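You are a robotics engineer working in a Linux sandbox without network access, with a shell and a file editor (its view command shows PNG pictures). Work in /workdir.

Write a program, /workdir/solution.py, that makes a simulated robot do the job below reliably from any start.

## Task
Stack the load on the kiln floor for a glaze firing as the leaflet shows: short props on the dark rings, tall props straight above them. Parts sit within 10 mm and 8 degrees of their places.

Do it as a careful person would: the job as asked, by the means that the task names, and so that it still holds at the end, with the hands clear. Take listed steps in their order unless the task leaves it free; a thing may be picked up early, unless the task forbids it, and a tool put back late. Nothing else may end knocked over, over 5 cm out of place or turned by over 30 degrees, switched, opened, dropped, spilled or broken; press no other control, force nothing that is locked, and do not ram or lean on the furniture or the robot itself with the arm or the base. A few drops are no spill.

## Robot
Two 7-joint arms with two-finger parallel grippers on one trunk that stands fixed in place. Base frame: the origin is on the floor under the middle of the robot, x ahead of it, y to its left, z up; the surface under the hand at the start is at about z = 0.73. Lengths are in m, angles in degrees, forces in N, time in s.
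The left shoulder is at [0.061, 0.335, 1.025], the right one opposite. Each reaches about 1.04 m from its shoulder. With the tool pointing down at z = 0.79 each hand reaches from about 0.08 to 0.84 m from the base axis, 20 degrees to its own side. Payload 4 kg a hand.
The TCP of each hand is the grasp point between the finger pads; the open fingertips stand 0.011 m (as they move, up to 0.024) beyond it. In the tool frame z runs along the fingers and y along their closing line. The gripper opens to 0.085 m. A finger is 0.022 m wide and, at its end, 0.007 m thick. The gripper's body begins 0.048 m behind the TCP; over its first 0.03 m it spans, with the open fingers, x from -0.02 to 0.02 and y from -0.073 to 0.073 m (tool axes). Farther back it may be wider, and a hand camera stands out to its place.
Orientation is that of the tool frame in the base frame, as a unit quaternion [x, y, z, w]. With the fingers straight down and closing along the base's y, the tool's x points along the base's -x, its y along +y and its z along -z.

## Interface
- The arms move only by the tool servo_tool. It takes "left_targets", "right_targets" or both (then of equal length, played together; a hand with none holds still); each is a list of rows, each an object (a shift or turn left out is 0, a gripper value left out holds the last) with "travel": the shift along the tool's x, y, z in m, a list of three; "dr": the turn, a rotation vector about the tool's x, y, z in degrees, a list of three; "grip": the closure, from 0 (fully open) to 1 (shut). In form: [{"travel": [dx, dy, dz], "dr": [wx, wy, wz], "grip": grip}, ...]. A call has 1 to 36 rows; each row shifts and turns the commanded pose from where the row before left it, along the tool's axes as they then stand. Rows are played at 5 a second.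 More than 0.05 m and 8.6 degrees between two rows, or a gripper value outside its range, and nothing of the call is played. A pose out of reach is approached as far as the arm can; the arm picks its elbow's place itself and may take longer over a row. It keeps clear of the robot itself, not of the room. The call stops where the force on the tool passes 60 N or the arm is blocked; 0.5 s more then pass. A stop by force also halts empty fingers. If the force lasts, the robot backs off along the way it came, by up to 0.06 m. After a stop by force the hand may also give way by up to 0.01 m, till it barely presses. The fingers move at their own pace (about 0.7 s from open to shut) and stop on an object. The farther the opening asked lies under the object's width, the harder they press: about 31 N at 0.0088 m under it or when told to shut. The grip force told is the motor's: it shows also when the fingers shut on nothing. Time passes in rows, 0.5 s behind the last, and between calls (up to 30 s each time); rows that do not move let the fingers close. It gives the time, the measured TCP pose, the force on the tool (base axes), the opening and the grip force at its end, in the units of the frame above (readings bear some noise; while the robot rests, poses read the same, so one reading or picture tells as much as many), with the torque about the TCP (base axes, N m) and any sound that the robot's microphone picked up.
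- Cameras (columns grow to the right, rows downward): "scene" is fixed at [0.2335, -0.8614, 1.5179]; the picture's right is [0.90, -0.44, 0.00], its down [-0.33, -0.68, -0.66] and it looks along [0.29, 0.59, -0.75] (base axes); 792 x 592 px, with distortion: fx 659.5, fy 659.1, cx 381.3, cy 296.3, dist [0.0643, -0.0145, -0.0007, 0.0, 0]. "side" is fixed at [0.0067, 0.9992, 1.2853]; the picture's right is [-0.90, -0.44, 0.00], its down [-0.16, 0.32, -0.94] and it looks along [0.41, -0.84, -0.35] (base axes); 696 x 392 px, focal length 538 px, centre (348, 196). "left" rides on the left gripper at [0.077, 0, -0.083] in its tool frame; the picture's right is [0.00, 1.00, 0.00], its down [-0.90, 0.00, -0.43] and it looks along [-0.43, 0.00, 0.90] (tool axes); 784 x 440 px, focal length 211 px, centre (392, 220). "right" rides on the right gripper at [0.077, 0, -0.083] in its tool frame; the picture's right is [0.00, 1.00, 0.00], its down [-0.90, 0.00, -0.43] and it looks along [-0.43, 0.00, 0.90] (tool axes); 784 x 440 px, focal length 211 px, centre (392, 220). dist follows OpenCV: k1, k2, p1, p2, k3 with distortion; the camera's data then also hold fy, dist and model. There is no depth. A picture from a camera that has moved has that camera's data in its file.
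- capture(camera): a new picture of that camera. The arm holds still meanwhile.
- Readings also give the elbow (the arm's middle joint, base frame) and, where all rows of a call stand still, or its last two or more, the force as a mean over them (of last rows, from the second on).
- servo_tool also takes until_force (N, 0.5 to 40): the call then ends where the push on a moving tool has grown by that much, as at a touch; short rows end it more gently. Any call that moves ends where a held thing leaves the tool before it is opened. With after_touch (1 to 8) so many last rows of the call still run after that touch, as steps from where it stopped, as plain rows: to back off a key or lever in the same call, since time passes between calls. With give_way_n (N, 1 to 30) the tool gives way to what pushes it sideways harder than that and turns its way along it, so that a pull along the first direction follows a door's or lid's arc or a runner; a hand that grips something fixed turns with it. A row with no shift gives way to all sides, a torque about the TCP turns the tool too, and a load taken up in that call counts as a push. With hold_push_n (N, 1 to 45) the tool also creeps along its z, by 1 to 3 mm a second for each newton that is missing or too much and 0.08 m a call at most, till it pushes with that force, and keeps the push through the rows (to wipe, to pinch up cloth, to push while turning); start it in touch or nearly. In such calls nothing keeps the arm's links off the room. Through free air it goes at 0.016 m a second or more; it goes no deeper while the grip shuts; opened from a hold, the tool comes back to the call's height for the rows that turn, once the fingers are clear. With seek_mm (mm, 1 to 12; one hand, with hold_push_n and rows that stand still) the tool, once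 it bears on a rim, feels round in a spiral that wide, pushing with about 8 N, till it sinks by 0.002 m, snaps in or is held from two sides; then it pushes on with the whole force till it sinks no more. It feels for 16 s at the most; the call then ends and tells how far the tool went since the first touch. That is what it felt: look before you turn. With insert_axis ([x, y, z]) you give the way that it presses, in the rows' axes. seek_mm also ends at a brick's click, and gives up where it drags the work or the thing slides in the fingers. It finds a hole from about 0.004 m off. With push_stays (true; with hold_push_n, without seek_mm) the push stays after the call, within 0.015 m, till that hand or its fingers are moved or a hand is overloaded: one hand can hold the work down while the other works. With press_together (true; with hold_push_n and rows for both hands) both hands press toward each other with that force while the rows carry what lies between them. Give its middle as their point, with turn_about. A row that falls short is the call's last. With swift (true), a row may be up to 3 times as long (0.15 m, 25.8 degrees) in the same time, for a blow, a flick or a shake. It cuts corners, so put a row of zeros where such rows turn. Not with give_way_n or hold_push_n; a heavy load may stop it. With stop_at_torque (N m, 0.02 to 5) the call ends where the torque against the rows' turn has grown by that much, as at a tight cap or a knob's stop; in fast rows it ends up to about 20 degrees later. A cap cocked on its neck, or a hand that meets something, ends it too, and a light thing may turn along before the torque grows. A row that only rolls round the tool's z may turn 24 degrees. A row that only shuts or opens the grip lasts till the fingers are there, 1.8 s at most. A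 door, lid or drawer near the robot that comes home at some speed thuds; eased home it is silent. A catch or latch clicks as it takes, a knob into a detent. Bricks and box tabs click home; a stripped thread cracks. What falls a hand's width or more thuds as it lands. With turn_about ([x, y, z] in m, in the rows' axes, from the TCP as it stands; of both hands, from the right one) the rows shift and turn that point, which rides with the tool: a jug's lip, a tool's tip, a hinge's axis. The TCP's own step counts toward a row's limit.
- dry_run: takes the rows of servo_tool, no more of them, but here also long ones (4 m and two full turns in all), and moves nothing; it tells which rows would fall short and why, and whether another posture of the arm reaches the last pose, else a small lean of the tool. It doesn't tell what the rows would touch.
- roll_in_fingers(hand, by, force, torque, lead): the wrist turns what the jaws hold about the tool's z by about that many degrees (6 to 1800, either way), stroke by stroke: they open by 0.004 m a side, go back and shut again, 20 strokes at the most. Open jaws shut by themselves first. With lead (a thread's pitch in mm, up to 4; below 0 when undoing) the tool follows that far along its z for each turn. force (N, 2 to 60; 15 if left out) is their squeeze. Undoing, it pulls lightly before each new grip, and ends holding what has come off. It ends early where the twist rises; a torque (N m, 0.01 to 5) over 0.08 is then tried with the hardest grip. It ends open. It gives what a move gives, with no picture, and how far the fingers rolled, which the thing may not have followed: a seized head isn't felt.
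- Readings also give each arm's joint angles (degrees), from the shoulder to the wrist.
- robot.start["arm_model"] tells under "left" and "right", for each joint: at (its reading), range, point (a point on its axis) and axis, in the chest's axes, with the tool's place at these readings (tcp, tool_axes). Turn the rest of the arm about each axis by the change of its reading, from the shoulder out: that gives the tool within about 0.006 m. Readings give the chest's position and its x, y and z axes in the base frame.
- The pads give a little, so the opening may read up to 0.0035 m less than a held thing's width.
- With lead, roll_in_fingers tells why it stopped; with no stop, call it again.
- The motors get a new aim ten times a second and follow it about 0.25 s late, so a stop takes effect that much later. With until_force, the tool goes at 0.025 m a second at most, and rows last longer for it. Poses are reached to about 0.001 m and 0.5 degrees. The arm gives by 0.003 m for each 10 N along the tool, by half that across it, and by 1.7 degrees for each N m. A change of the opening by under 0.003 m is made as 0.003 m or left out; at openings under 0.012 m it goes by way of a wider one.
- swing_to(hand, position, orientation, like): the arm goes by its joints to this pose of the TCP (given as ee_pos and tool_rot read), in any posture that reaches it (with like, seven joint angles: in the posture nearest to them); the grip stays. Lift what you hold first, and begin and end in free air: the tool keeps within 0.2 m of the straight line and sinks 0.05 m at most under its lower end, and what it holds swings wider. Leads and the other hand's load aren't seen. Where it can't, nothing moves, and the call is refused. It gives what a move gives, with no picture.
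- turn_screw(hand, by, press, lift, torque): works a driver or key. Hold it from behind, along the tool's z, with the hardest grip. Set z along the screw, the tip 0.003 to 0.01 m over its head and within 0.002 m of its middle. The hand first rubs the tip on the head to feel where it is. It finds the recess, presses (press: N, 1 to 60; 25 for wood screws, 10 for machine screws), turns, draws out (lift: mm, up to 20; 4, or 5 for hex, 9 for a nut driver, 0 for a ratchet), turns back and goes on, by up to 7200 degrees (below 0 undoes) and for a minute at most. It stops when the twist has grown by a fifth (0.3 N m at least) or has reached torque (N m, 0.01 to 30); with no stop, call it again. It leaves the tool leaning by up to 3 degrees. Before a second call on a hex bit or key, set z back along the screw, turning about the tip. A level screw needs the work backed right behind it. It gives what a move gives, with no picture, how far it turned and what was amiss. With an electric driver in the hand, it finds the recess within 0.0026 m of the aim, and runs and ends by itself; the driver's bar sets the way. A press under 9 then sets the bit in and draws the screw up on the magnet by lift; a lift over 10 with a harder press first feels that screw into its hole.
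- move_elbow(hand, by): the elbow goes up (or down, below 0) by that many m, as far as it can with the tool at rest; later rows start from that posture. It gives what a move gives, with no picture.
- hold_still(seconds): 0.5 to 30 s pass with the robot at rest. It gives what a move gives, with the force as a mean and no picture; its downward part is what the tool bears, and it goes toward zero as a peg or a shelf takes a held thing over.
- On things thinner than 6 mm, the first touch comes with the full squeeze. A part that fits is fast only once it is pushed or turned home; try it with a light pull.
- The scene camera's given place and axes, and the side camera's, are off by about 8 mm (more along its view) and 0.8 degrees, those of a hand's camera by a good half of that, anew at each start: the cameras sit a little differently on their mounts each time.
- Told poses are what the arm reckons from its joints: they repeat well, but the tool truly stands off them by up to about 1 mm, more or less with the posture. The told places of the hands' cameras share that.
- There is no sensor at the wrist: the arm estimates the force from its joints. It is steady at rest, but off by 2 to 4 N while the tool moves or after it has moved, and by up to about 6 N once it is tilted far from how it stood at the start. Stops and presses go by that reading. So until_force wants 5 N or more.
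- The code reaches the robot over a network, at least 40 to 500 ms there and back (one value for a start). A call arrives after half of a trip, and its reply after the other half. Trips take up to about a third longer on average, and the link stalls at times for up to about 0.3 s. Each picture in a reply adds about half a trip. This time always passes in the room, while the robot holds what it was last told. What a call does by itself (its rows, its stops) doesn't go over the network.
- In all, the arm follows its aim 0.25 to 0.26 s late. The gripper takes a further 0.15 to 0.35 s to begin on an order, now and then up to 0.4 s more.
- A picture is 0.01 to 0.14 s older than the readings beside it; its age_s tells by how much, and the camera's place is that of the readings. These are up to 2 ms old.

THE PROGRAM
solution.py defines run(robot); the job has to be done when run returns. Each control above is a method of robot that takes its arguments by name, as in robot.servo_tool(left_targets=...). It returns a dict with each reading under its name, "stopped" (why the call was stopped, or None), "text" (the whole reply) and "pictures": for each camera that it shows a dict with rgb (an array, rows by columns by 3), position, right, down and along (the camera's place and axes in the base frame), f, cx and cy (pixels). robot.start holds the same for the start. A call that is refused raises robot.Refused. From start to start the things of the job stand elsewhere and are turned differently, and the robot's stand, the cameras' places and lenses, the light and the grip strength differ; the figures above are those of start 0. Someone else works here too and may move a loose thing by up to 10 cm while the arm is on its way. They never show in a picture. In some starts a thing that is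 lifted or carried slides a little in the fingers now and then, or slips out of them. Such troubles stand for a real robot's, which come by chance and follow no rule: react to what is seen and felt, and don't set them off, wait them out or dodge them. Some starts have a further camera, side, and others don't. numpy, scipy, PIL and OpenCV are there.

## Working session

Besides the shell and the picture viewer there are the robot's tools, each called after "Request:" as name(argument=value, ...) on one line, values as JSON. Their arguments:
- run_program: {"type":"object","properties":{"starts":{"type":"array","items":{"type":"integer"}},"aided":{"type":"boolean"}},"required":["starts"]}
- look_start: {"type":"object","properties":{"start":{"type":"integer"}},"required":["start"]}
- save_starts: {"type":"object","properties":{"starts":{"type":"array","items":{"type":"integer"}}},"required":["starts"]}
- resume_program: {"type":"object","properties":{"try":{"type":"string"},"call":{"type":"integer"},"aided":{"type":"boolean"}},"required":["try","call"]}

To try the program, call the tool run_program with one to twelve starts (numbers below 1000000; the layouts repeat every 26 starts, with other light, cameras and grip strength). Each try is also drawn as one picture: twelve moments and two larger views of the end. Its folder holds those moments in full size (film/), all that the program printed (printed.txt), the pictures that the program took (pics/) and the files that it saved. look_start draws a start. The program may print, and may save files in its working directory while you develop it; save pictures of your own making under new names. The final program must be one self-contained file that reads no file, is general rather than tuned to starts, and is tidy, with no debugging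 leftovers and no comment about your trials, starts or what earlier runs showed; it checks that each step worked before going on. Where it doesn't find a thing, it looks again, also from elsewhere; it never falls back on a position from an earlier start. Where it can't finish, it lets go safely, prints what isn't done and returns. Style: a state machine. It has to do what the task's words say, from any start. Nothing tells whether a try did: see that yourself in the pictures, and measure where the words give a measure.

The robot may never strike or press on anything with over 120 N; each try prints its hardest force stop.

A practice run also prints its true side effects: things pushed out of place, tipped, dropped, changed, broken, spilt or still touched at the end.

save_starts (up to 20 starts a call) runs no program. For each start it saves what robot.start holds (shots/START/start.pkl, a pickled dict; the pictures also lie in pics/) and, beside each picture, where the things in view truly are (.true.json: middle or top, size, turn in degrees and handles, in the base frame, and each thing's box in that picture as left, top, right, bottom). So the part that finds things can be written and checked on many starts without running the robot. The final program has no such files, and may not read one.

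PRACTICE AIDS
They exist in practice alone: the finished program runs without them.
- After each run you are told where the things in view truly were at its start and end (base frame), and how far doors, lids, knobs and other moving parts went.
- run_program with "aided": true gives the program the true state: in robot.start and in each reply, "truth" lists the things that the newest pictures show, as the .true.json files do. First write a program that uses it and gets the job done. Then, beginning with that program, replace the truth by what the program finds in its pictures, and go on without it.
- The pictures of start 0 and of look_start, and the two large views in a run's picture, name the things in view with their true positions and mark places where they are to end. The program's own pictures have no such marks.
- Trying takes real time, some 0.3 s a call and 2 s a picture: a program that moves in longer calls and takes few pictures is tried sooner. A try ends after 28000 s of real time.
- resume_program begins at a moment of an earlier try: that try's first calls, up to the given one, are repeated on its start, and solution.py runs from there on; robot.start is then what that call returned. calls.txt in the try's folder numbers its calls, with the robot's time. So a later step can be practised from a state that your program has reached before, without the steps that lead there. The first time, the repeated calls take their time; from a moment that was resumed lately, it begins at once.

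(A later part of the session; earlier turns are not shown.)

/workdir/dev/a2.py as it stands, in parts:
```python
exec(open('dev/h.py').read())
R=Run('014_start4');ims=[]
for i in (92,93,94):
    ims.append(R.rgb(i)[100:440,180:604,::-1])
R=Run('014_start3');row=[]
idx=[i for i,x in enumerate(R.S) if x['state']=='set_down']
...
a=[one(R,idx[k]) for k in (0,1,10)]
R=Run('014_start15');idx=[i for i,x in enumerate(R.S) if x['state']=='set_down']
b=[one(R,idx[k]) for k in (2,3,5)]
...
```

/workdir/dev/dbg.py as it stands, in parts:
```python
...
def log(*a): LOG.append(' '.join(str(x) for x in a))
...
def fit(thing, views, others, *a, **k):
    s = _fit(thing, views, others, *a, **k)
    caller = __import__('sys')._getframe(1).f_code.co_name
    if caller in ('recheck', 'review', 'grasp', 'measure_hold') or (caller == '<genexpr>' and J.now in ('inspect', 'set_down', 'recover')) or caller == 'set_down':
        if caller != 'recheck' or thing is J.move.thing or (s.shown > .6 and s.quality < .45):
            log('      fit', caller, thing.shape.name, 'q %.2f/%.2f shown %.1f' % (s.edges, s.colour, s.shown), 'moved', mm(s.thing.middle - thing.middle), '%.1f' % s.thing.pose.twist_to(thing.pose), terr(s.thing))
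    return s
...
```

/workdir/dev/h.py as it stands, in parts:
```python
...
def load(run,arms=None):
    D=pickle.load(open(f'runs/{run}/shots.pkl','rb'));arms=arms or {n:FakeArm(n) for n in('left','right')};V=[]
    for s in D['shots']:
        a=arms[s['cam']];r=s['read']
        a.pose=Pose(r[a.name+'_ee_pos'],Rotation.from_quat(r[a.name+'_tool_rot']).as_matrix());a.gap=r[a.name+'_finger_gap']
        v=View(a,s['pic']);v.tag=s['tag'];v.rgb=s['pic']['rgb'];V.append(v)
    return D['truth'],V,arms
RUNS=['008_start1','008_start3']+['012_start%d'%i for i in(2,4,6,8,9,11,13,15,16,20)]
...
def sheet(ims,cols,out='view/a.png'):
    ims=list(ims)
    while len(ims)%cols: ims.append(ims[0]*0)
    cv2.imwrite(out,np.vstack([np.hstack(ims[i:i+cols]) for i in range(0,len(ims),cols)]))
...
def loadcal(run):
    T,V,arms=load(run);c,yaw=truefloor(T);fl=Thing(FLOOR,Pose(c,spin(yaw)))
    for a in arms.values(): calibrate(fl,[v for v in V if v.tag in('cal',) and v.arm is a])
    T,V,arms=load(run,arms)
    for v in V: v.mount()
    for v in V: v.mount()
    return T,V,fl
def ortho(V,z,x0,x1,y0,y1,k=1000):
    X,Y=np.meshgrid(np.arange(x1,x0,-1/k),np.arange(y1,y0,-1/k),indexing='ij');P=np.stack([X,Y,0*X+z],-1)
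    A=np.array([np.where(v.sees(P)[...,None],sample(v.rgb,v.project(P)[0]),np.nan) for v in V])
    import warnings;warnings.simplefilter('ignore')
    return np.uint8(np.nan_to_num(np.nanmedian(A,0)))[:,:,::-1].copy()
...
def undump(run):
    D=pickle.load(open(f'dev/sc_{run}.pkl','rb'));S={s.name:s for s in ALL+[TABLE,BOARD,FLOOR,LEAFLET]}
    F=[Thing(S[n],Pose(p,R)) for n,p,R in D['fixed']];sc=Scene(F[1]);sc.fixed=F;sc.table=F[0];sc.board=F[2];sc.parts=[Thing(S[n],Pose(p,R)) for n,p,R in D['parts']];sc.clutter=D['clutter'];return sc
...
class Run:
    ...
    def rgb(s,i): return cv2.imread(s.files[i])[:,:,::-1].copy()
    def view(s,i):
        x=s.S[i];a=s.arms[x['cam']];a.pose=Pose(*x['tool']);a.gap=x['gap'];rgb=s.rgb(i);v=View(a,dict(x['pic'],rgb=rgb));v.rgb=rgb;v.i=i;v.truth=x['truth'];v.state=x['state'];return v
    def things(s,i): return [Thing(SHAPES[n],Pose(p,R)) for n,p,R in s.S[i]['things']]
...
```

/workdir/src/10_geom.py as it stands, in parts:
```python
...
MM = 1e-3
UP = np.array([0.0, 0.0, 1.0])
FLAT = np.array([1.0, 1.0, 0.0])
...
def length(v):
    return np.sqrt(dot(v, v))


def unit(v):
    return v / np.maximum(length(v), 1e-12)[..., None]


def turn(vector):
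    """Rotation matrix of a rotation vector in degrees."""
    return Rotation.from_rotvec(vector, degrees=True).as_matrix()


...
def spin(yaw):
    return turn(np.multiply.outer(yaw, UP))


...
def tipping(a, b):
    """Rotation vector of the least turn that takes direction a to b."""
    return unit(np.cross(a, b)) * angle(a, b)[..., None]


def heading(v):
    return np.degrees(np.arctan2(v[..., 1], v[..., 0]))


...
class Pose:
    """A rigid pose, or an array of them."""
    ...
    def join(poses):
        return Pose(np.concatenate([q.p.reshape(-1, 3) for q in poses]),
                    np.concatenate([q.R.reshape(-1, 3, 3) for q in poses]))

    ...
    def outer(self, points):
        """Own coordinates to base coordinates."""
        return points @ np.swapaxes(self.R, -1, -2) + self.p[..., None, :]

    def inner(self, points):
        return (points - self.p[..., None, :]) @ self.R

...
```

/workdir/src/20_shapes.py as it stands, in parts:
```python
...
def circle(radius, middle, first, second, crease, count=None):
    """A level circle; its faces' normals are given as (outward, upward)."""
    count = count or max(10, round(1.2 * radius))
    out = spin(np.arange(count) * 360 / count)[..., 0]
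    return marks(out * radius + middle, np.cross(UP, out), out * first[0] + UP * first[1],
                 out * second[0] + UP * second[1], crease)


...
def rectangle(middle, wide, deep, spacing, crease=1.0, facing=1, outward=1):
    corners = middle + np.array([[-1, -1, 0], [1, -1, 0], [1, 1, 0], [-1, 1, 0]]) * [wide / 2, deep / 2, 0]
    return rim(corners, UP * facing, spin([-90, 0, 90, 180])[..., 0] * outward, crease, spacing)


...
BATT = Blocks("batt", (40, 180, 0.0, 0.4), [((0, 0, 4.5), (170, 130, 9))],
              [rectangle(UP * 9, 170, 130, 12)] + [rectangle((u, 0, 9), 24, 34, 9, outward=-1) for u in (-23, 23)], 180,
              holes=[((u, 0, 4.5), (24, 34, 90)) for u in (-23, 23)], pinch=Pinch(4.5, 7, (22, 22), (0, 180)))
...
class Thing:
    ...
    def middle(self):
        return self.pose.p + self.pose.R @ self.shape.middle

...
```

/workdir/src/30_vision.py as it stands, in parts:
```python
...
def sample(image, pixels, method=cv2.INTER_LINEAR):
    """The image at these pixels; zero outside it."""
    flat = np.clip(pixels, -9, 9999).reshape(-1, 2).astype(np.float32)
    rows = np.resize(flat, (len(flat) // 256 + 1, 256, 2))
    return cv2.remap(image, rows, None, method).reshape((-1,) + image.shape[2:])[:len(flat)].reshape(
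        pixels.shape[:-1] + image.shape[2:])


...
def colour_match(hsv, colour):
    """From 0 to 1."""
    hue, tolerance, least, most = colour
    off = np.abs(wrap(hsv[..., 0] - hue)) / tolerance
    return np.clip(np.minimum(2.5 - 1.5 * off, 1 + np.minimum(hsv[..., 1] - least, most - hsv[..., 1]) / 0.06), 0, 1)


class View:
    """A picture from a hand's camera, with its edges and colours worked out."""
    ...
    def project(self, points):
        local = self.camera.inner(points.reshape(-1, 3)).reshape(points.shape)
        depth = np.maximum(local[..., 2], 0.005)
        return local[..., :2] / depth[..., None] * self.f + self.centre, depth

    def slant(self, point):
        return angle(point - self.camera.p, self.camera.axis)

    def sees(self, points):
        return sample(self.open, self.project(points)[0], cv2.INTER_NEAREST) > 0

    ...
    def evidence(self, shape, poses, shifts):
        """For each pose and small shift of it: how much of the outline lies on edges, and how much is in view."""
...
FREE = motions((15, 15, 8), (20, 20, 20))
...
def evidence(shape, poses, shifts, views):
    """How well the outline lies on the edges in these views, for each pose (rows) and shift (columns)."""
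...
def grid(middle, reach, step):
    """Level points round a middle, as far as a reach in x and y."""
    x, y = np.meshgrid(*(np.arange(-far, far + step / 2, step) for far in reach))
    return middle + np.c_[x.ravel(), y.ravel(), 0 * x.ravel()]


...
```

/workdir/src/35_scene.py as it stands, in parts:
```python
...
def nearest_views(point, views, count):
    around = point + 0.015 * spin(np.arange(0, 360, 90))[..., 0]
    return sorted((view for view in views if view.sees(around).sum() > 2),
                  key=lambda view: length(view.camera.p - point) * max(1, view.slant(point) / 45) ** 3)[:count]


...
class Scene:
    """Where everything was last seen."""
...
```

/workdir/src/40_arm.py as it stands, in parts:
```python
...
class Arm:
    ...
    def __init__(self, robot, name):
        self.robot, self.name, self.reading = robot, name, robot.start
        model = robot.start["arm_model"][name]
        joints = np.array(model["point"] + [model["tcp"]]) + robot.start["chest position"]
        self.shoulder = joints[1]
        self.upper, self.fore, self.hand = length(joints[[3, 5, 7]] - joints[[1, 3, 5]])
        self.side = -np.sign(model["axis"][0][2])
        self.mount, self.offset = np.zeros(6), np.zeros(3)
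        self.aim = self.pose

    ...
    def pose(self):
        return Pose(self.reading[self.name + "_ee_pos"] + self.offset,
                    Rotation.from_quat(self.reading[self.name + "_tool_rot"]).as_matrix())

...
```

View /workdir/view/a.png

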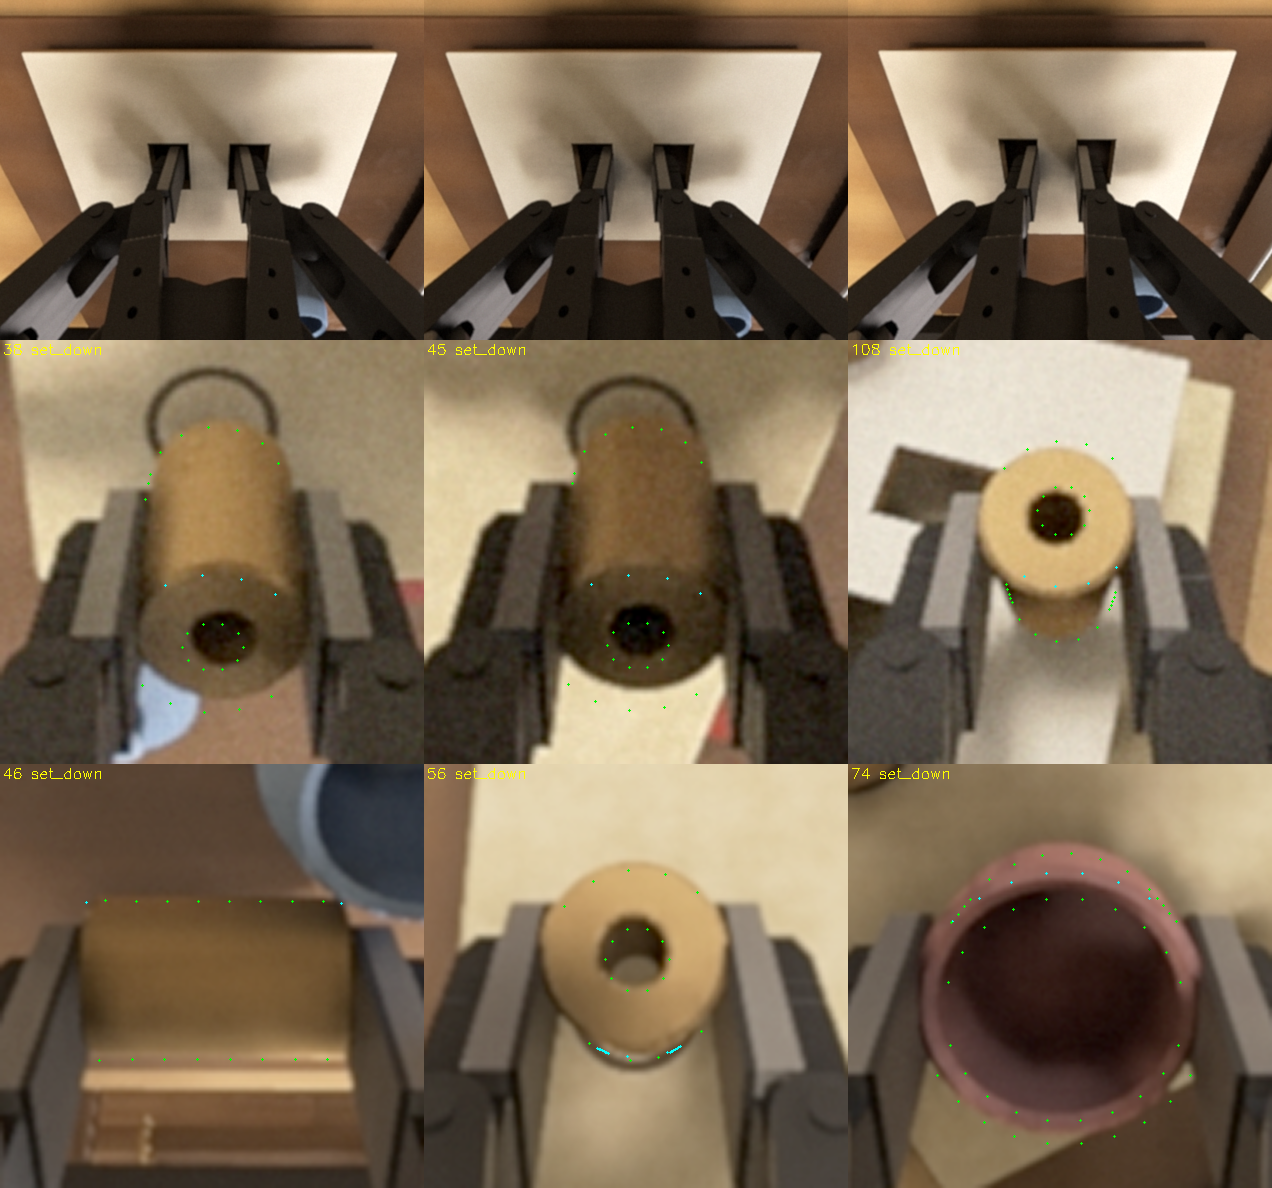

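```bash
cd /workdir; cat > dev/a1.py <<'E'
exec(open('dev/h.py').read())
for run in ['014_start3','014_start15','014_start4','014_start13']:
  R=Run(run)
  for cam in('left','right'):
    S=[x for x in R.S if x['cam']==cam]
    A=np.vstack([np.c_[x['tool'][1],np.eye(3)] for x in S]);b=np.concatenate([np.array(x['pic']['position'])+x['offset']-x['tool'][0] for x in S])
    s=np.linalg.lstsq(A,b,rcond=None)[0];res=(A@s-b).reshape(-1,3)
    C=np.array([Rotation.from_matrix(np.transpose([x['pic'][k] for k in('right','down','along')])).as_matrix() for x in S]);T=np.array([x['tool'][1] for x in S])
    rel=Rotation.from_matrix(np.swapaxes(T,1,2)@C);m=rel.mean();e=(rel*m.inv()).as_rotvec(degrees=True)
    eb=np.einsum('nij,nj->ni',T,e)
    print(run,cam,len(S),(s*1e3).round(2),'res',(res.std(0)*1e3).round(2),'rot',m.as_rotvec(degrees=True).round(2),e.std(0).round(2),eb.mean(0).round(2),eb.std(0).round(2),'off',(S[-1]['offset']*1e3).round(1))
E
OMP_NUM_THREADS=1 python3 dev/a1.py; cat runs/014_start4/pics/$(ls runs/014_start4/pics | grep json | sed -n 20p) | cut -c1-600
```

```text
014_start3 left 64 [ 7.683e+01 -1.000e-02 -8.307e+01 -8.700e-01  1.800e-01 -3.900e-01] res [0.17 0.16 0.16] rot [-20.01 -19.99  88.41] [0.07 0.09 0.04] [-0.05  0.08 -0.01] [0.06 0.05 0.04] off [ 0.6 -1.   0.2]
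014_start3 right 65 [ 7.687e+01  3.000e-02 -8.296e+01 -4.400e-01 -1.710e+00  9.600e-01] res [0.18 0.16 0.17] rot [-20.01 -19.99  88.41] [0.07 0.07 0.05] [-0.03  0.06  0.01] [0.05 0.05 0.05] off [-0.6  1.  -0.2]
014_start15 left 87 [ 7.688e+01  1.000e-02 -8.295e+01  1.200e-01 -8.700e-01 -2.700e-01] res [0.17 0.18 0.16] rot [-20.02 -19.97  88.35] [0.05 0.04 0.04] [-0.02  0.02  0.  ] [0.04 0.04 0.04] off [0.5 0.9 0.2]
014_start15 right 22 [ 7.687e+01  1.000e-01 -8.339e+01  1.780e+00  8.000e-02  4.600e-01] res [0.11 0.15 0.14] rot [-20.03 -19.97  88.34] [0.03 0.05 0.05] [-0.02  0.01 -0.  ] [0.03 0.04 0.05] off [-0.5 -0.9 -0.2]
014_start4 left 59 [ 7.685e+01  2.000e-02 -8.301e+01  8.000e-02 -7.900e-01 -2.900e-01] res [0.17 0.15 0.18] rot [-20.   -20.07  88.37] [0.09 0.07 0.05] [0.05 0.05 0.  ] [0.05 0.07 0.05] off [0.5 0.2 0.4]
014_start4 right 75 [ 7.686e+01  4.000e-02 -8.282e+01  1.620e+00  3.000e-02  1.020e+00] res [0.16 0.18 0.21] rot [-19.94 -20.06  88.37] [0.07 0.1  0.05] [ 0.05  0.07 -0.  ] [0.07 0.05 0.05] off [-0.5 -0.2 -0.4]
014_start13 left 73 [ 76.9    0.   -82.98  -0.78   0.41  -0.34] res [0.16 0.19 0.16] rot [-20.04 -19.97  88.34] [0.07 0.06 0.05] [-0.06  0.03 -0.  ] [0.05 0.05 0.05] off [-0.3 -0.5  0.8]
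014_start13 right 42 [ 7.648e+01  4.000e-02 -8.237e+01 -8.600e-01 -1.490e+00  7.600e-01] res [0.15 0.22 0.14] rot [-20.05 -19.97  88.35] [0.06 0.05 0.06] [-0.03  0.03 -0.  ] [0.05 0.04 0.06] off [ 0.3  0.5 -0.8]
{"position": [0.5312, 0.0683, 0.9995], "right": [0.0007, -1.0, -0.0059], "down": [-0.9012, -0.0031, 0.4333], "along": [-0.4333, 0.005, -0.9012], "f": 211.3, "cx": 392.0, "cy": 220.0, "age_s": 0.04}
```

```bash
cd /workdir; python3 - <<'E'
import pickle,numpy as np
from scipy.spatial.transform import Rotation as Ro
for s in (3,4,13,15):
    d=pickle.load(open(f'shots/{s}/start.pkl','rb'))
    print(s,[((np.array(d['pictures'][n]['position'])-d[n+'_ee_pos']-Ro.from_quat(d[n+'_tool_rot']).apply([.0769,0,-.083]))*1e3).round(1) for n in('left','right')])
E
grep -v "^    pic" runs/014_start13/log.txt | grep -n "" | sed -n '/CHOOSE t=4[89]/,$p' | cut -c1-420 | grep -v "fit " | tail -52 | head -24
```

```text
3 [array([-1.1,  0.2, -0.6]), array([-0.1, -1.6,  0.9])]
4 [array([ 0.1, -1. , -0.4]), array([1.7, 0.1, 1.1])]
13 [array([-0.7,  0.3, -0.2]), array([-0.7, -1.2,  0.2])]
15 [array([-0. , -0.6, -0.3]), array([ 1.6, -0.1,  0.8])]
227:APPROACH t=526 call 277
230:GRASP t=533 call 281
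232:  grip 0 off plan [0.2,-0.2,-0.7] 0.2 then [0.0,0.1,-0.1] 0.0
233:  gap 26.0 of 26.0 q [55.0, 76.0, -21.0, 29.0, 32.0, 52.0, 154.0]
234:      extra 0 0.69 [-0.1,-0.1,-0.0]  err[-0.9,-0.7,0.8] tilt 0/0
235:      extra 1 0.62 [0.1,0.1,0.4]  err[-1.2,-0.5,0.1] tilt 0/0
236:CARRY t=539 call 287
237:    call 288 servo_tool stopped: None | ['left hand out of reach, approached as far as the arm can: row 5 (row 5: joint 4 at its end (1 is at the shoulder); short by 0.012 m and 0.0 degrees)', "left joints allow a turn about the tool's z of: [10.0, -340.0]"]
238:  !! Halted the left arm fell short
239:RECOVER t=542 call 288
240:    call 289 servo_tool stopped: None | ['left hand out of reach, approached as far as the arm can: row 1 (row 1: joint 4 at its end (1 is at the shoulder); short by 0.011 m and 0.0 degrees)', "left joints allow a turn about the tool's z of: [10.0, -340.0]"]
241:  !! Halted the left arm fell short
242:RECOVER t=542 call 289
243:    call 290 servo_tool stopped: None | ['left hand out of reach, approached as far as the arm can: row 1 (row 1: joint 4 at its end (1 is at the shoulder); short by 0.011 m and 0.0 degrees)', "left joints allow a turn about the tool's z of: [10.0, -340.0]"]
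244:  !! Halted the left arm fell short
245:RECOVER t=543 call 290
246:    call 291 servo_tool stopped: None | ['left hand out of reach, approached as far as the arm can: row 1 (row 1: joint 4 at its end (1 is at the shoulder); short by 0.011 m and 0.0 degrees)', "left joints allow a turn about the tool's z of: [10.0, -340.0]"]
247:  !! Halted the left arm fell short
248:RECOVER t=544 call 291
249:    call 292 servo_tool stopped: None | ['left hand out of reach, approached as far as the arm can: row 1 (row 1: joint 4 at its end (1 is at the shoulder); short by 0.011 m and 0.0 degrees)', "left joints allow a turn about the tool's z of: [10.0, -340.0]"]
250:  !! Halted the left arm fell short
251:RECOVER t=545 call 292
252:    call 293 servo_tool stopped: None | ['left hand out of reach, approached as far as the arm can: row 1 (row 1: joint 4 at its end (1 is at the shoulder); short by 0.011 m and 0.0 degrees)', "left joints allow a turn about the tool's z of: [10.0, -340.0]"]
253:  !! Halted the left arm fell short
```

```bash
cd /workdir; cat > dev/a3.py <<'E'
exec(open('dev/h.py').read())
ims=[]
for run in sys.argv[1:]:
    R=Run(run);n=len(R.S)-1;C=np.float64(R.S[n]['clutter']);T=R.things(n)
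    V=[R.view(i) for i,x in enumerate(R.S) if x['state']=='survey' and x['cam']=='right'][:6]
    k=1200;x1,y1=.80,-.30
    im=ortho(V[1:4],.76,.3,x1,-.8,y1,k)
    for p in C[np.argsort(C[:,2])]:
        c=cv2.applyColorMap(np.uint8([[min(255,(p[2]-.73)/.15*255)]]),cv2.COLORMAP_JET)[0,0].tolist()
        cv2.circle(im,(int((y1-p[1])*k),int((x1-p[0])*k)),3,c,-1)
    for t in T[4:]:
        for p in t.pose.outer(t.shape.hull): cv2.circle(im,(int((y1-p[1])*k),int((x1-p[0])*k)),1,(255,255,255),-1)
    print(run,len(C),C.min(0),C.max(0),[ (t.shape.name,t.middle.round(3).tolist(),round(t.tilt)) for t in T[4:] if t.middle[1]<-.4])
    ims.append(im[:600,:600]); ims.append(cv2.resize(V[2].rgb[:,172:612,::-1],(600,600)))
sheet(ims,2)
E
OMP_NUM_THREADS=1 python3 dev/a3.py 014_start3 014_start15
```

```text
014_start3 1829 [ 0.46191406 -0.81445312  0.74267578] [ 0.62988281 -0.46655273  0.87451172] [('tumbler', [0.429, -0.497, 0.75], 90), ('disc', [0.303, -0.488, 0.735], 0)]
014_start15 2770 [ 0.61621094 -0.74902344  0.7421875 ] [ 0.85595703 -0.37670898  0.87451172] [('tall prop', [0.58, -0.431, 0.761], 0)]
```

View /workdir/view/a.png

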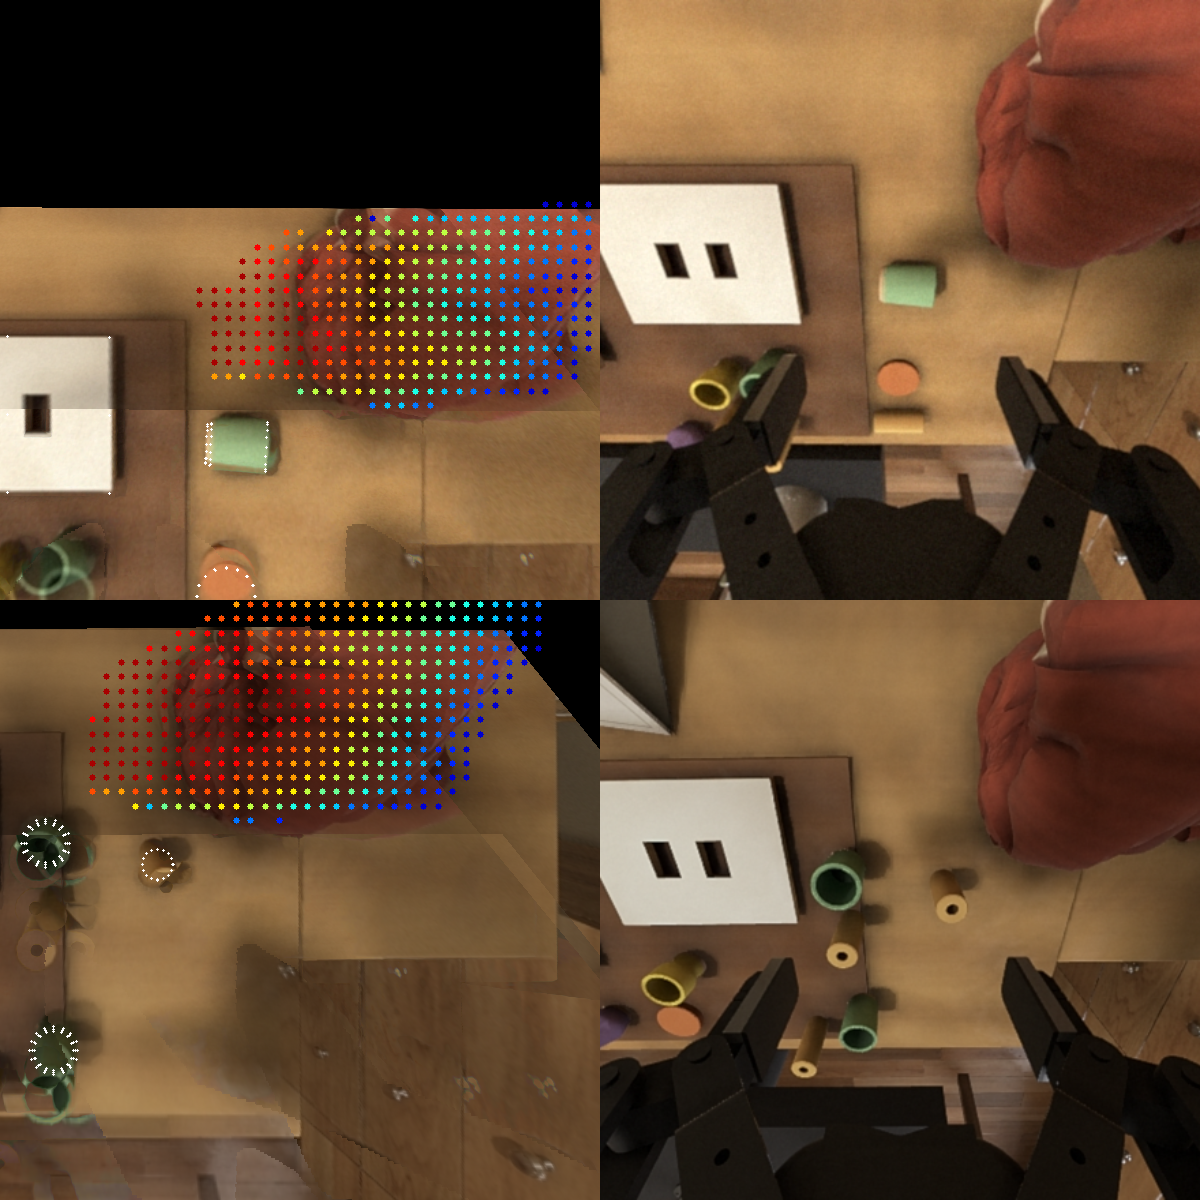

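```bash
cd /workdir; cat > dev/a4.py <<'E'
exec(open('dev/h.py').read())
ims=[]
for run in ['014_start3','014_start15','014_start4']:
    R=Run(run);i0=[i for i,x in enumerate(R.S) if x['state']=='approach'][0]
    B=[t for t in R.things(i0) if t.shape is BATT];n=len(R.S)-1
    gone=[b for b in B if all(length(t.middle-b.middle)>.02 for t in R.things(n) if t.shape is BATT)][0]
    j=[i for i,x in enumerate(R.S) if x['focus'] is not None and x['things'][x['focus']][0]=='batt' and x['state']=='grasp'][-1]
    c=[]
    for i in range(j+1,n+1):
        v=R.view(i)
        if v.sees(gone.pose.outer(BATT.hull)).all(): c.append((length(v.camera.p-gone.middle)*max(1,v.slant(gone.middle)/40),v))
    v=min(c,key=lambda a:a[0])[1]
    U,W=np.meshgrid(np.arange(-110,110,.5),np.arange(-90,90,.5));P=gone.pose.outer(np.stack([U,W,0*U],-1).reshape(-1,3)*MM).reshape(U.shape+(3,))
    im=np.uint8(255*(sample(v.rgb,v.project(P)[0])[:,:,::-1]/255)**.6).copy()
    cv2.rectangle(im,(50,50),(390,310),(0,255,0),1);ims.append(im);print(run,v.i,gone.pose.p,heading(gone.pose.R[:,0]),gone.pose.inner(v.camera.p[None]))
sheet(ims,3)
E
OMP_NUM_THREADS=1 python3 dev/a4.py
```

```text
014_start3 108 [0.45389592 0.20389514 0.74766391] 89.86668310654413 [[-0.28986081 -0.02060233  0.28781683]]
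014_start15 96 [0.60619277 0.30566649 0.7476749 ] 90.40760110754388 [[-0.25500786 -0.03731422  0.24646014]]
014_start4 116 [0.45531262 0.20477726 0.74872852] 89.94239010130845 [[-0.06821215 -0.03662611  0.25243062]]
```

View /workdir/view/a.png

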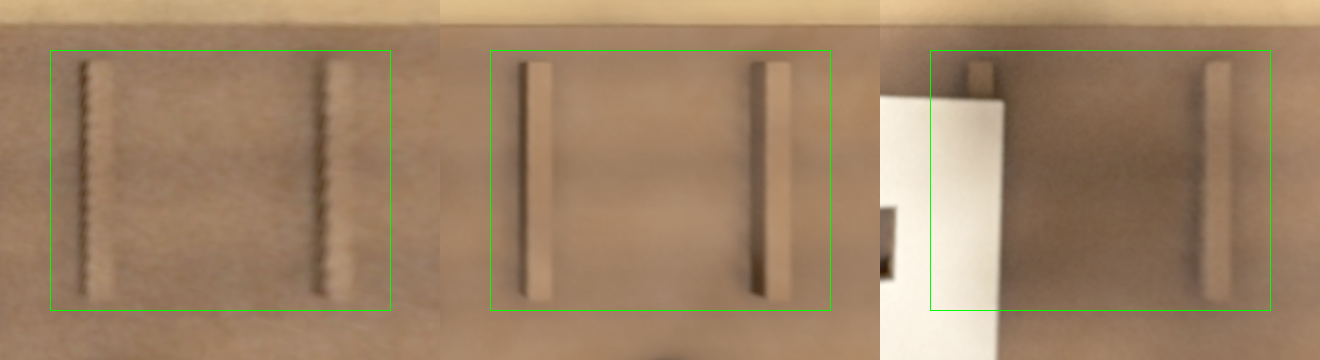

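```bash
cd /workdir; python3 - <<'E'
exec(open('dev/h.py').read())
R=Run('014_start4')
sheet([cv2.resize(R.rgb(i)[:,60:724,::-1],None,fx=.64,fy=.64,interpolation=cv2.INTER_AREA) for i in (95,96,97,98,99,103)],3)
print([ (q['name'],q['centre'],q['tilt'],q['yaw']) for q in R.S[96]['truth'] if 'batt' in q['name']])
E
```

```text
[('vented kiln batt', [0.432, 0.073, 0.783], 22, -88.0), ('vented kiln batt', [0.455, -0.305, 0.751], 0, -90.0)]
```

View /workdir/view/a.png

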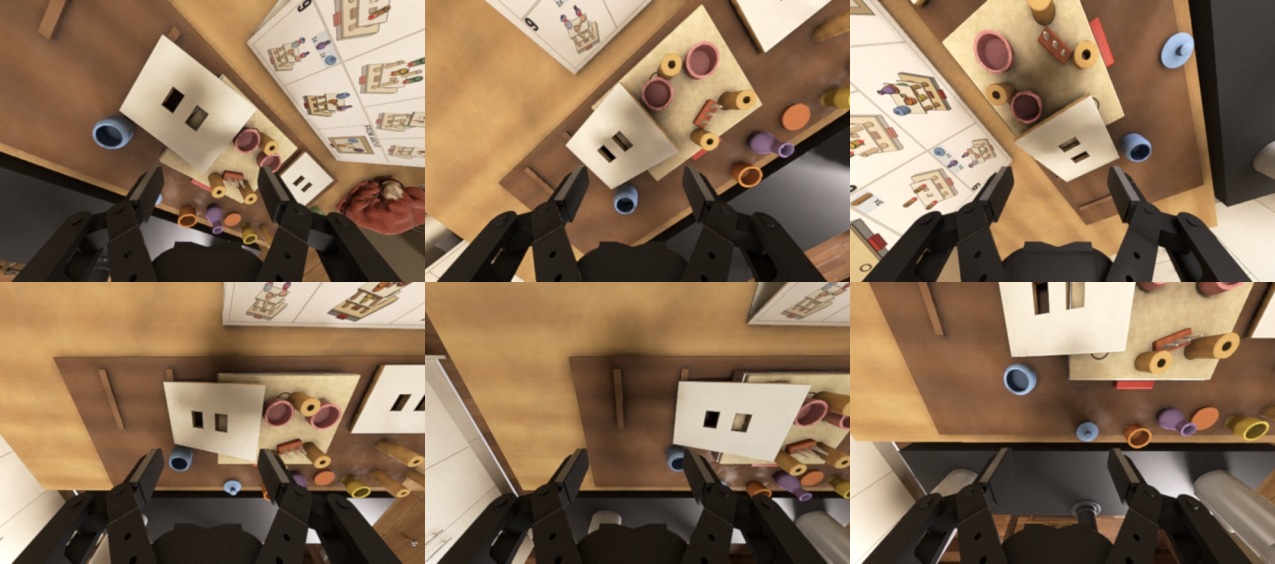

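```bash
cd /workdir; cat dev/ed.py dev/t4.py dev/p1.py; cat > dev/b1.py <<'E'
exec(open('dev/h.py').read())
def batt_sightings(self, views, places):
    """Fits of a batt at any tilt, from pairs of dark spots that may be its vents."""
    cells = (np.unique(np.round(places / 0.006) * 0.006 * FLAT, axis=0)[:, None] + np.outer(self.table.top + np.arange(0.012, 0.2, 0.006), UP)).reshape(-1, 3)
    votes, weights, seen = np.zeros((3, len(cells)))
    for view in views:
        around = cv2.morphologyEx(view.grey, cv2.MORPH_CLOSE, np.ones((55, 55)))
        dark = np.clip((1 - view.grey / (around + 1)) / 0.3, 0, 1)
        pale = colour_match(view.hsv, BATT.colour) * (1 - dark) 
        spot = cv2.GaussianBlur(dark, (0, 0), 6) * np.clip(cv2.GaussianBlur(pale, (0, 0), 16)*2,0,1) * (1 - cv2.GaussianBlur(dark, (0, 0), 18))
        pixels = view.project(cells)[0]
        open_ = sample(view.open, pixels, cv2.INTER_NEAREST)
        weight = open_ / length(cells - view.camera.p) ** 2
        votes += weight * np.log(sample(np.float32(spot), pixels) + 0.05)
        weights += weight; seen += open_
    scores = np.where(seen > 1, votes / (weights + 1e-9), -9)
    some = scores > -2; cells, scores, spots = cells[some], scores[some], []
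    while len(spots) < 14 and scores.max(initial=-9) > -2:
        spots.append(cells[np.argmax(scores)]); 
        if V: print('   ',spots[-1].round(3), scores.max().round(2))
        scores[length((cells - spots[-1])*[1,1,.5]) < 0.022] = -9
    found = []
    for a, b in itertools.combinations(spots, 2):
        if 0.034 < length(b - a) < 0.058:
            R = turn(tipping(unit((b-a)*FLAT), b - a)) @ spin(heading(b - a)) @ turn(np.outer([0, -20, 20, -40, 40], [1, 0, 0]))
            near = nearest_views((a + b) / 2, views, 4)
            s=max((fit(Thing(BATT, pose), near, self.things(), FREE, (14, 10, 7, 5, 3, 2, 1.5)) for pose in Pose((a + b) / 2 - R[..., 2] * BATT.height, R)), key=lambda s: s.quality)
            found.append(s)
    return found
def rep(F,T):
    for s in F:
        q=min((q for q in T if 'batt' in q['name']),key=lambda q:length(s.thing.middle-q['centre']))
        print('  q %.2f/%.2f'%(s.edges,s.colour),((s.thing.middle-q['centre'])*1e3).round(1),round(s.thing.tilt),q['tilt'],end=';')
    print()
V=1
R=Run('014_start4');T=R.things(95);sc=Scene(T[1]);sc.fixed=T[:4];sc.board=T[2]
t=time.time();rep(batt_sightings(sc,[R.view(i) for i in(95,96,97)],grid(np.array([.43,.05,.74]),(.15,.15),.003)),R.S[96]['truth']);print(time.time()-t)
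V=0
for k in (98,110,122):
  t=time.time();rep(batt_sightings(sc,[R.view(i) for i in range(k,k+12)],grid(sc.board.pose.p+[.04,0,0],(.26,.62),.003)),R.S[96]['truth']);print(time.time()-t)
E
OMP_NUM_THREADS=1 python3 dev/b1.py
```

```text
def sub(f,a,b):
    f='src/'+[n for n in __import__('os').listdir('src') if n.startswith(str(f))][0]
    s=open(f).read(); assert s.count(a)==1,(f,a,s.count(a)); open(f,'w').write(s.replace(a,b))
def between(f,a,b,new):
    f='src/'+[n for n in __import__('os').listdir('src') if n.startswith(str(f))][0]
    s=open(f).read(); assert s.count(a)==1,(f,a,s.count(a)); i=s.index(a); j=s.index(b,i+1) if b else len(s); open(f,'w').write(s[:i]+new+s[j:])
exec(open('dev/h.py').read())
def job(run):
    T,V,fl=loadcal(run);S=[v for v in V if v.tag in('sur','first','cal')];t0=time.time()
    sc=Scene(fl);ok=sc.find_fixtures([v for v in S if v.tag!='cal']);t1=time.time()
    got=sc.find(ALL,S,grid(sc.board.pose.p+[.04,0,0],(.26,.62),.003));t2=time.time();rest=list((Counter(ALL)-Counter(t.shape for t in sc.parts)).elements())
    for s in got: s.thing.sighting=s
    out=f'{run} {ok} clutter {len(sc.clutter)} t {t1-t0:.0f} {t2-t1:.0f} missing {[s.name for s in rest]} minq '+' '.join(f'{t.shape.name}:{t.sighting.edges:.2f}/{t.sighting.colour:.2f}' for t in sorted(sc.parts,key=lambda t:t.sighting.quality)[:3])
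    for t in T:
        if t['name'] in NAME:
            c=[p for p in sc.parts if p.shape is NAME[t['name']]]
            if not c: continue
            p=min(c,key=lambda p:length(p.middle-t['centre']));e=(p.middle-t['centre'])*1000
            de=wrap(heading(p.pose.R[:,0])-t['yaw'],p.shape.period) if p.shape.period else 0
            if length(e)>2.5 or abs(wrap(p.tilt-t['tilt'],180))>4 or abs(de)>3: out+=f"\n    {t['name']} {t['centre']} err {e.round(1)} tilt {p.tilt:.0f}/{t['tilt']} yaw {de:.0f} q {p.sighting.edges:.2f}/{p.sighting.colour:.2f}"
    dump(sc,run);return out
if __name__=='__main__':
    cv2.setNumThreads(1)
    import multiprocessing as mp
    with mp.get_context('fork').Pool(2) as P:
        for o in P.imap(job,[r for r in RUNS if len(sys.argv)<2 or r.split('start')[1] in sys.argv[1:]]): print(o,flush=True)
exec(open('dev/h.py').read()); exec(compile(open('src/60_job.py').read(),'src/60_job.py','exec'))
class Rb: pass
def job(run):
    rb=Rb();rb.start=pickle.load(open('shots/%s/start.pkl'%run.split('start')[1],'rb'))
    J=Job(rb);sc=J.scene=undump(run);J.planner=Planner(sc,J.arms);out=run+'\n'
    for t in sc.parts:
        if t.shape is JAR and t.tilt>100: t.pose=t.reversed()
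    for n in range(30):
        slot=next((s for s in LOAD if not J.seated(s)),None)
        if not slot: break
        J.slot=slot;t0=time.time()
        try: m=J.plan(slot)
        except Stuck as e: out+=str(e);break
        J.move=m;J.tries['moves',slot]+=1;t1=time.time()
        a,b=m.tool(m.pick.part),m.tool(m.place.part)
        r=J.planner.route(m.arm,a,b.raised(.02),J.load_spheres(),[m.thing]);t2=time.time()
        direct=length(m.place.part.p-J.goal(slot).p)<.005
        if m.cost>12 or not direct or m.arm.ease(r).min()<5 or len(sys.argv)>1:
            out+=f"  {m.thing.shape.name:10s} tilt {m.thing.tilt:3.0f} {m.arm.name[0]} {'' if direct else 'VIA'} cost {m.pick.cost:.1f}+{m.place.cost:.1f} lean {angle(a.axis,-UP):.0f}/{angle(b.axis,-UP):.0f} open {(m.pick.opening-m.width)*1e3:.0f}/{(m.place.opening-m.width)*1e3:.0f} ease {m.arm.ease(a):.0f}/{m.arm.ease(r).min():.0f}/{m.arm.ease(b):.0f} top {r.p[:,2].max():.2f} t {t1-t0:.1f} {t2-t1:.1f}\n"
        m.thing.pose=m.place.part.raised(-SET_DOWN_GAP)
    return out
if __name__=='__main__':
    import multiprocessing as mp
    with mp.get_context('fork').Pool(2) as P:
        for o in P.imap(job,[r for r in RUNS if len(sys.argv)<2 or r.split('start')[1] in sys.argv[1:]]): print(o,end='',flush=True)
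    [0.426 0.096 0.779] -0.65
    [ 0.582 -0.102  0.899] -0.71
    [ 0.534 -0.072  0.929] -0.73
    [0.564 0.024 0.881] -0.73
    [ 0.558 -0.048  0.863] -0.73
    [ 0.564 -0.078  0.911] -0.73
    [0.444 0.054 0.791] -0.76
    [0.522 0.    0.917] -0.77
    [ 0.54  -0.018  0.893] -0.81
    [ 0.552 -0.048  0.929] -0.82
    [ 0.576 -0.03   0.887] -0.82
    [ 0.582 -0.012  0.857] -0.83
    [ 0.528 -0.09   0.881] -0.86
    [0.444 0.102 0.755] -0.86
  q 0.76/0.85 [-0.2 -0.   0.8] 21 22;  q 0.26/0.81 [ 111.1 -145.3  139.8] 50 22;  q 0.29/0.84 [ 106.2 -157.   122.9] 71 22;  q 0.20/0.87 [112.3 -69.8 104.7] 25 22;  q 0.23/0.80 [135.5 -73.2  99.1] 24 22;  q 0.26/0.82 [134.3 -60.7  93.3] 51 22;  q 0.23/0.83 [ 125.2 -139.3  101.1] 69 22;  q 0.34/0.97 [ 112.4 -107.4   89.4] 42 22;  q 0.24/0.82 [ 131.1 -111.3   89.6] 56 22;  q 0.25/0.90 [ 143.7 -106.8   63.2] 10 22;  q 0.24/0.89 [ 110.7 -142.5   82.7] 22 22;  q 0.24/0.96 [ 131.2 -135.7  131.3] 61 22;  q 0.34/0.95 [ 144.3 -129.7  112.7] 39 22;  q 0.25/0.83 [ 114.8 -156.   108.5] 40 22;  q 0.29/0.93 [ 87.8 -80.3 123. ] 48 22;  q 0.23/0.79 [105.7 -94.6 138. ] 30 22;  q 0.35/0.80 [ 112.5 -113.1  122.9] 61 22;  q 0.23/0.89 [ 128.7 -103.9   99.1] 40 22;  q 0.23/1.00 [127.9 -89.9  87.1] 40 22;  q 0.27/0.92 [ 130.6 -114.7  120. ] 64 22;  q 0.27/1.00 [ 147.2 -102.7   82.5] 61 22;
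2.5182254314422607
  q 0.82/0.87 [0.4 0.2 1.5] 0 0;  q 0.29/0.86 [4.5 3.8 5.2] 41 22;  q 0.74/0.87 [0.3 0.2 0.4] 22 22;  q 0.74/0.87 [0.1 0.  0.5] 21 22;  q 0.27/0.90 [-3.5  0.1 -0. ] 21 22;
2.9705567359924316
  q 0.81/0.83 [ 0.2 -0.4  1. ] 0 0;  q 0.81/0.83 [ 0.2 -0.4  1. ] 0 0;  q 0.23/0.48 [-82.   44.7 155.7] 46 0;  q 0.31/0.70 [ 7.7 23.6 74.5] 33 0;
2.1784064769744873
  q 0.83/0.92 [-0.  -0.2  1.4] 1 0;  q 0.74/0.92 [0.  0.1 0.5] 21 22;  q 0.31/0.97 [209.1 181.4 136.5] 76 0;  q 0.30/0.98 [193.1 180.6 126.6] 51 0;  q 0.38/0.94 [212.  -12.4 120.4] 46 0;
2.674175977706909
```

```bash
cd /workdir; cat > dev/b1.py <<'E'
exec(open('dev/h.py').read())
def vents(self):
    """Pairs of rays to the middles of two oblong gaps in one plain, pale face."""
    plain = (length(self.tensor) < (2 * self.faint) ** 2) & (colour_match(self.hsv, BATT.colour) > 0.5)
    contours, tree = cv2.findContours(np.uint8(plain), cv2.RETR_CCOMP, cv2.CHAIN_APPROX_SIMPLE)
    gaps = []
    for index, contour in enumerate(contours):
        middle, sides, _ = cv2.minAreaRect(contour)
        if tree[0, index, 3] >= 0 and cv2.contourArea(contour) > max(120, 0.7 * np.prod(sides)):
            gaps.append((tree[0, index, 3], self.camera.R @ unit(np.r_[middle - self.centre, self.f])))
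    return [(a, b) for (face, a), (other, b) in itertools.combinations(gaps, 2) if face == other]
View.vents=vents
def batt_sightings(self, views):
    found = []
    for view in views:
        for a, b in view.vents():
            b = b * (1 + length(a - b) * np.tan(np.radians(np.arange(-60, 61, 6))))[:, None]
            middles, along = view.camera.p + (a + b) / 2 * 0.046 / length(b - a)[:, None], b - a
            R = (turn(tipping(along * FLAT, along)) @ spin(heading(along)))[:, None] @ turn(np.outer(np.arange(-48, 49, 6), [1, 0, 0]))
            poses = Pose.join([Pose(middles[:, None] - R[..., 2] * BATT.height, R)])
            scores = evidence(BATT, poses, np.zeros((1, 3)), [view])[:, 0]
            for pose in poses[np.argsort(-scores)[:2]]:
                s = fit(Thing(BATT, pose), [view], self.things(), FREE, (8, 5, 3, 2))
                if s.quality > 0.35:
                    s=fit(s.thing, nearest_views(s.thing.middle, views, 5), self.things(), FREE, (8, 5, 3, 2, 1.5))
                    s.i=getattr(view,'i',0);found.append(s)
    return found
def rep(F,T,V):
    print(len(V),'views',sum(len(v.vents()) for v in V),'pairs',end=' ')
    for q in T:
        if 'batt' in q['name']:
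            g=[s for s in F if length(s.thing.middle-q['centre'])<.003];F=[s for s in F if s not in g]
            print('| %d hits best %.2f'%(len(g),max([s.quality for s in g]+[0])),q['tilt'],end=' ')
    print('false',sorted([round(float(s.quality),2) for s in F])[-4:])
if __name__=='__main__':
  R=Run('014_start4');T=R.things(95);sc=Scene(T[1]);sc.fixed=T[:4];sc.board=T[2]
  for idx in [(95,96,97),range(98,110),range(110,122),range(122,134)]:
    V=[R.view(i) for i in idx];t=time.time();rep(batt_sightings(sc,V),R.S[96]['truth'],V);print(round(time.time()-t,1))
  for run in RUNS:
    T,V,fl=loadcal(run);S=[v for v in V if v.tag in('sur','first','cal')];sc=undump(run);sc.parts=[]
    rep(batt_sightings(sc,S),T,S)
E
OMP_NUM_THREADS=1 python3 dev/b1.py
```

```text
3 views 27 pairs | 6 hits best 0.76 22 | 0 hits best 0.00 0 false [0.39, 0.43, 0.77, 0.77]
1.0
12 views 8 pairs | 6 hits best 0.72 22 | 8 hits best 0.82 0 false []
1.0
12 views 13 pairs | 2 hits best 0.70 22 | 6 hits best 0.81 0 false [0.46, 0.46, 0.46, 0.5]
1.0
12 views 109 pairs | 12 hits best 0.75 22 | 12 hits best 0.81 0 false [0.33, 0.33, 0.35, 0.43]
4.7
22 views 131 pairs | 18 hits best 0.66 0 | 20 hits best 0.58 0 false [0.4, 0.4, 0.4, 0.43]
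22 views 289 pairs | 18 hits best 0.70 0 | 18 hits best 0.65 0 false [0.41, 0.43, 0.43, 0.5]
22 views 306 pairs | 20 hits best 0.83 0 | 17 hits best 0.78 0 false [0.36, 0.38, 0.42, 0.43]
22 views 155 pairs | 18 hits best 0.72 0 | 18 hits best 0.73 0 false [0.44, 0.5, 0.6, 0.62]
22 views 98 pairs | 16 hits best 0.73 0 | 0 hits best 0.00 0 false [0.77, 0.77, 0.77, 0.77]
22 views 257 pairs | 18 hits best 0.74 0 | 18 hits best 0.76 0 false [0.4, 0.41, 0.42, 0.44]
22 views 406 pairs | 19 hits best 0.78 0 | 16 hits best 0.73 0 false [0.34, 0.39, 0.51, 0.52]
22 views 233 pairs | 16 hits best 0.77 0 | 20 hits best 0.68 0 false [0.44, 0.46, 0.48, 0.53]
22 views 419 pairs | 16 hits best 0.77 0 | 17 hits best 0.71 0 false [0.53, 0.7, 0.7, 0.7]
22 views 98 pairs | 15 hits best 0.75 0 | 20 hits best 0.80 0 false [0.3, 0.3, 0.32, 0.33]
22 views 176 pairs | 18 hits best 0.80 0 | 18 hits best 0.77 0 false [0.37, 0.39, 0.39, 0.4]
22 views 174 pairs | 14 hits best 0.83 0 | 20 hits best 0.82 0 false [0.4, 0.43, 0.51, 0.53]
```

```bash
cd /workdir; python3 - <<'E'
s=open('dev/b1.py').read()
s=s.replace("self.camera.R @ unit(np.r_[middle - self.centre, self.f])))","np.array(middle), np.sqrt(np.prod(sides))))")
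s=s.replace("""    return [(a, b) for (face, a), (other, b) in itertools.combinations(gaps, 2) if face == other]""","""    return [unit(np.c_[[a, b] - self.centre, [self.f] * 2]) @ self.camera.R.T
            for (face, a, one), (same, b, other) in itertools.combinations(gaps, 2)
            if face == same and 0.9 * max(one, other) < length(b - a) < 2 * min(one, other)]""")
s=s.replace("print('false',sorted([round(float(s.quality),2) for s in F])[-4:])","print('false',[(round(float(s.quality),2),round(s.shown,1),s.thing.middle.round(3).tolist(),round(s.thing.tilt)) for s in sorted(F,key=lambda s:s.quality)[-1:]],[q['centre'] for q in T if 'batt' in q['name']] if F and max(s.quality for s in F)>.45 else '')")
open('dev/b1.py','w').write(s)
E
OMP_NUM_THREADS=1 python3 dev/b1.py
```

```text
3 views 7 pairs | 6 hits best 0.76 22 | 0 hits best 0.00 0 false [(0.29, np.float64(1.4), [0.566, -0.037, 0.887], 38)] 
0.5
12 views 8 pairs | 6 hits best 0.72 22 | 8 hits best 0.82 0 false [] 
1.0
12 views 6 pairs | 2 hits best 0.70 22 | 6 hits best 0.81 0 false [(0.37, np.float64(2.6), [0.667, -1.465, 0.632], 77)] 
0.6
12 views 13 pairs | 10 hits best 0.75 22 | 10 hits best 0.81 0 false [] 
1.5
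22 views 18 pairs | 16 hits best 0.66 0 | 16 hits best 0.58 0 false [] 
22 views 29 pairs | 14 hits best 0.70 0 | 16 hits best 0.65 0 false [(0.43, np.float64(0.9), [1.494, -0.302, 0.877], 13)] 
22 views 29 pairs | 16 hits best 0.83 0 | 13 hits best 0.78 0 false [(0.38, np.float64(0.8), [1.224, 0.169, 0.923], 50)] 
22 views 23 pairs | 14 hits best 0.72 0 | 16 hits best 0.73 0 false [(0.62, np.float64(0.8), [0.66, -0.327, 0.856], 50)] [[0.455, 0.205, 0.751], [0.455, -0.305, 0.751]]
22 views 17 pairs | 12 hits best 0.73 0 | 0 hits best 0.00 0 false [(0.77, np.float64(4.1), [0.606, -0.352, 0.752], 0)] [[0.605, 0.155, 0.751], [0.605, -0.355, 0.751]]
22 views 28 pairs | 14 hits best 0.74 0 | 16 hits best 0.76 0 false [(0.27, np.float64(3.3), [0.655, 0.105, 0.905], 81)] 
22 views 45 pairs | 15 hits best 0.78 0 | 14 hits best 0.73 0 false [(0.52, np.float64(4.8), [0.555, 0.196, 0.758], 3)] [[0.555, 0.205, 0.751], [0.555, -0.305, 0.751]]
22 views 33 pairs | 12 hits best 0.77 0 | 16 hits best 0.68 0 false [(0.53, np.float64(0.8), [1.06, -0.127, 0.777], 5)] [[0.505, 0.305, 0.751], [0.505, -0.205, 0.751]]
22 views 31 pairs | 12 hits best 0.77 0 | 15 hits best 0.71 0 false [(0.7, np.float64(4.5), [0.504, -0.205, 0.754], 0)] [[0.505, 0.305, 0.751], [0.505, -0.205, 0.751]]
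22 views 19 pairs | 11 hits best 0.75 0 | 16 hits best 0.80 0 false [(0.2, np.float64(3.3), [0.666, 0.09, 0.962], 30)] 
22 views 24 pairs | 14 hits best 0.80 0 | 14 hits best 0.77 0 false [(0.26, np.float64(3.5), [0.597, -0.005, 0.972], 47)] 
22 views 19 pairs | 12 hits best 0.83 0 | 16 hits best 0.82 0 false [(0.43, np.float64(0.7), [0.573, 0.031, 1.015], 5)] 
```

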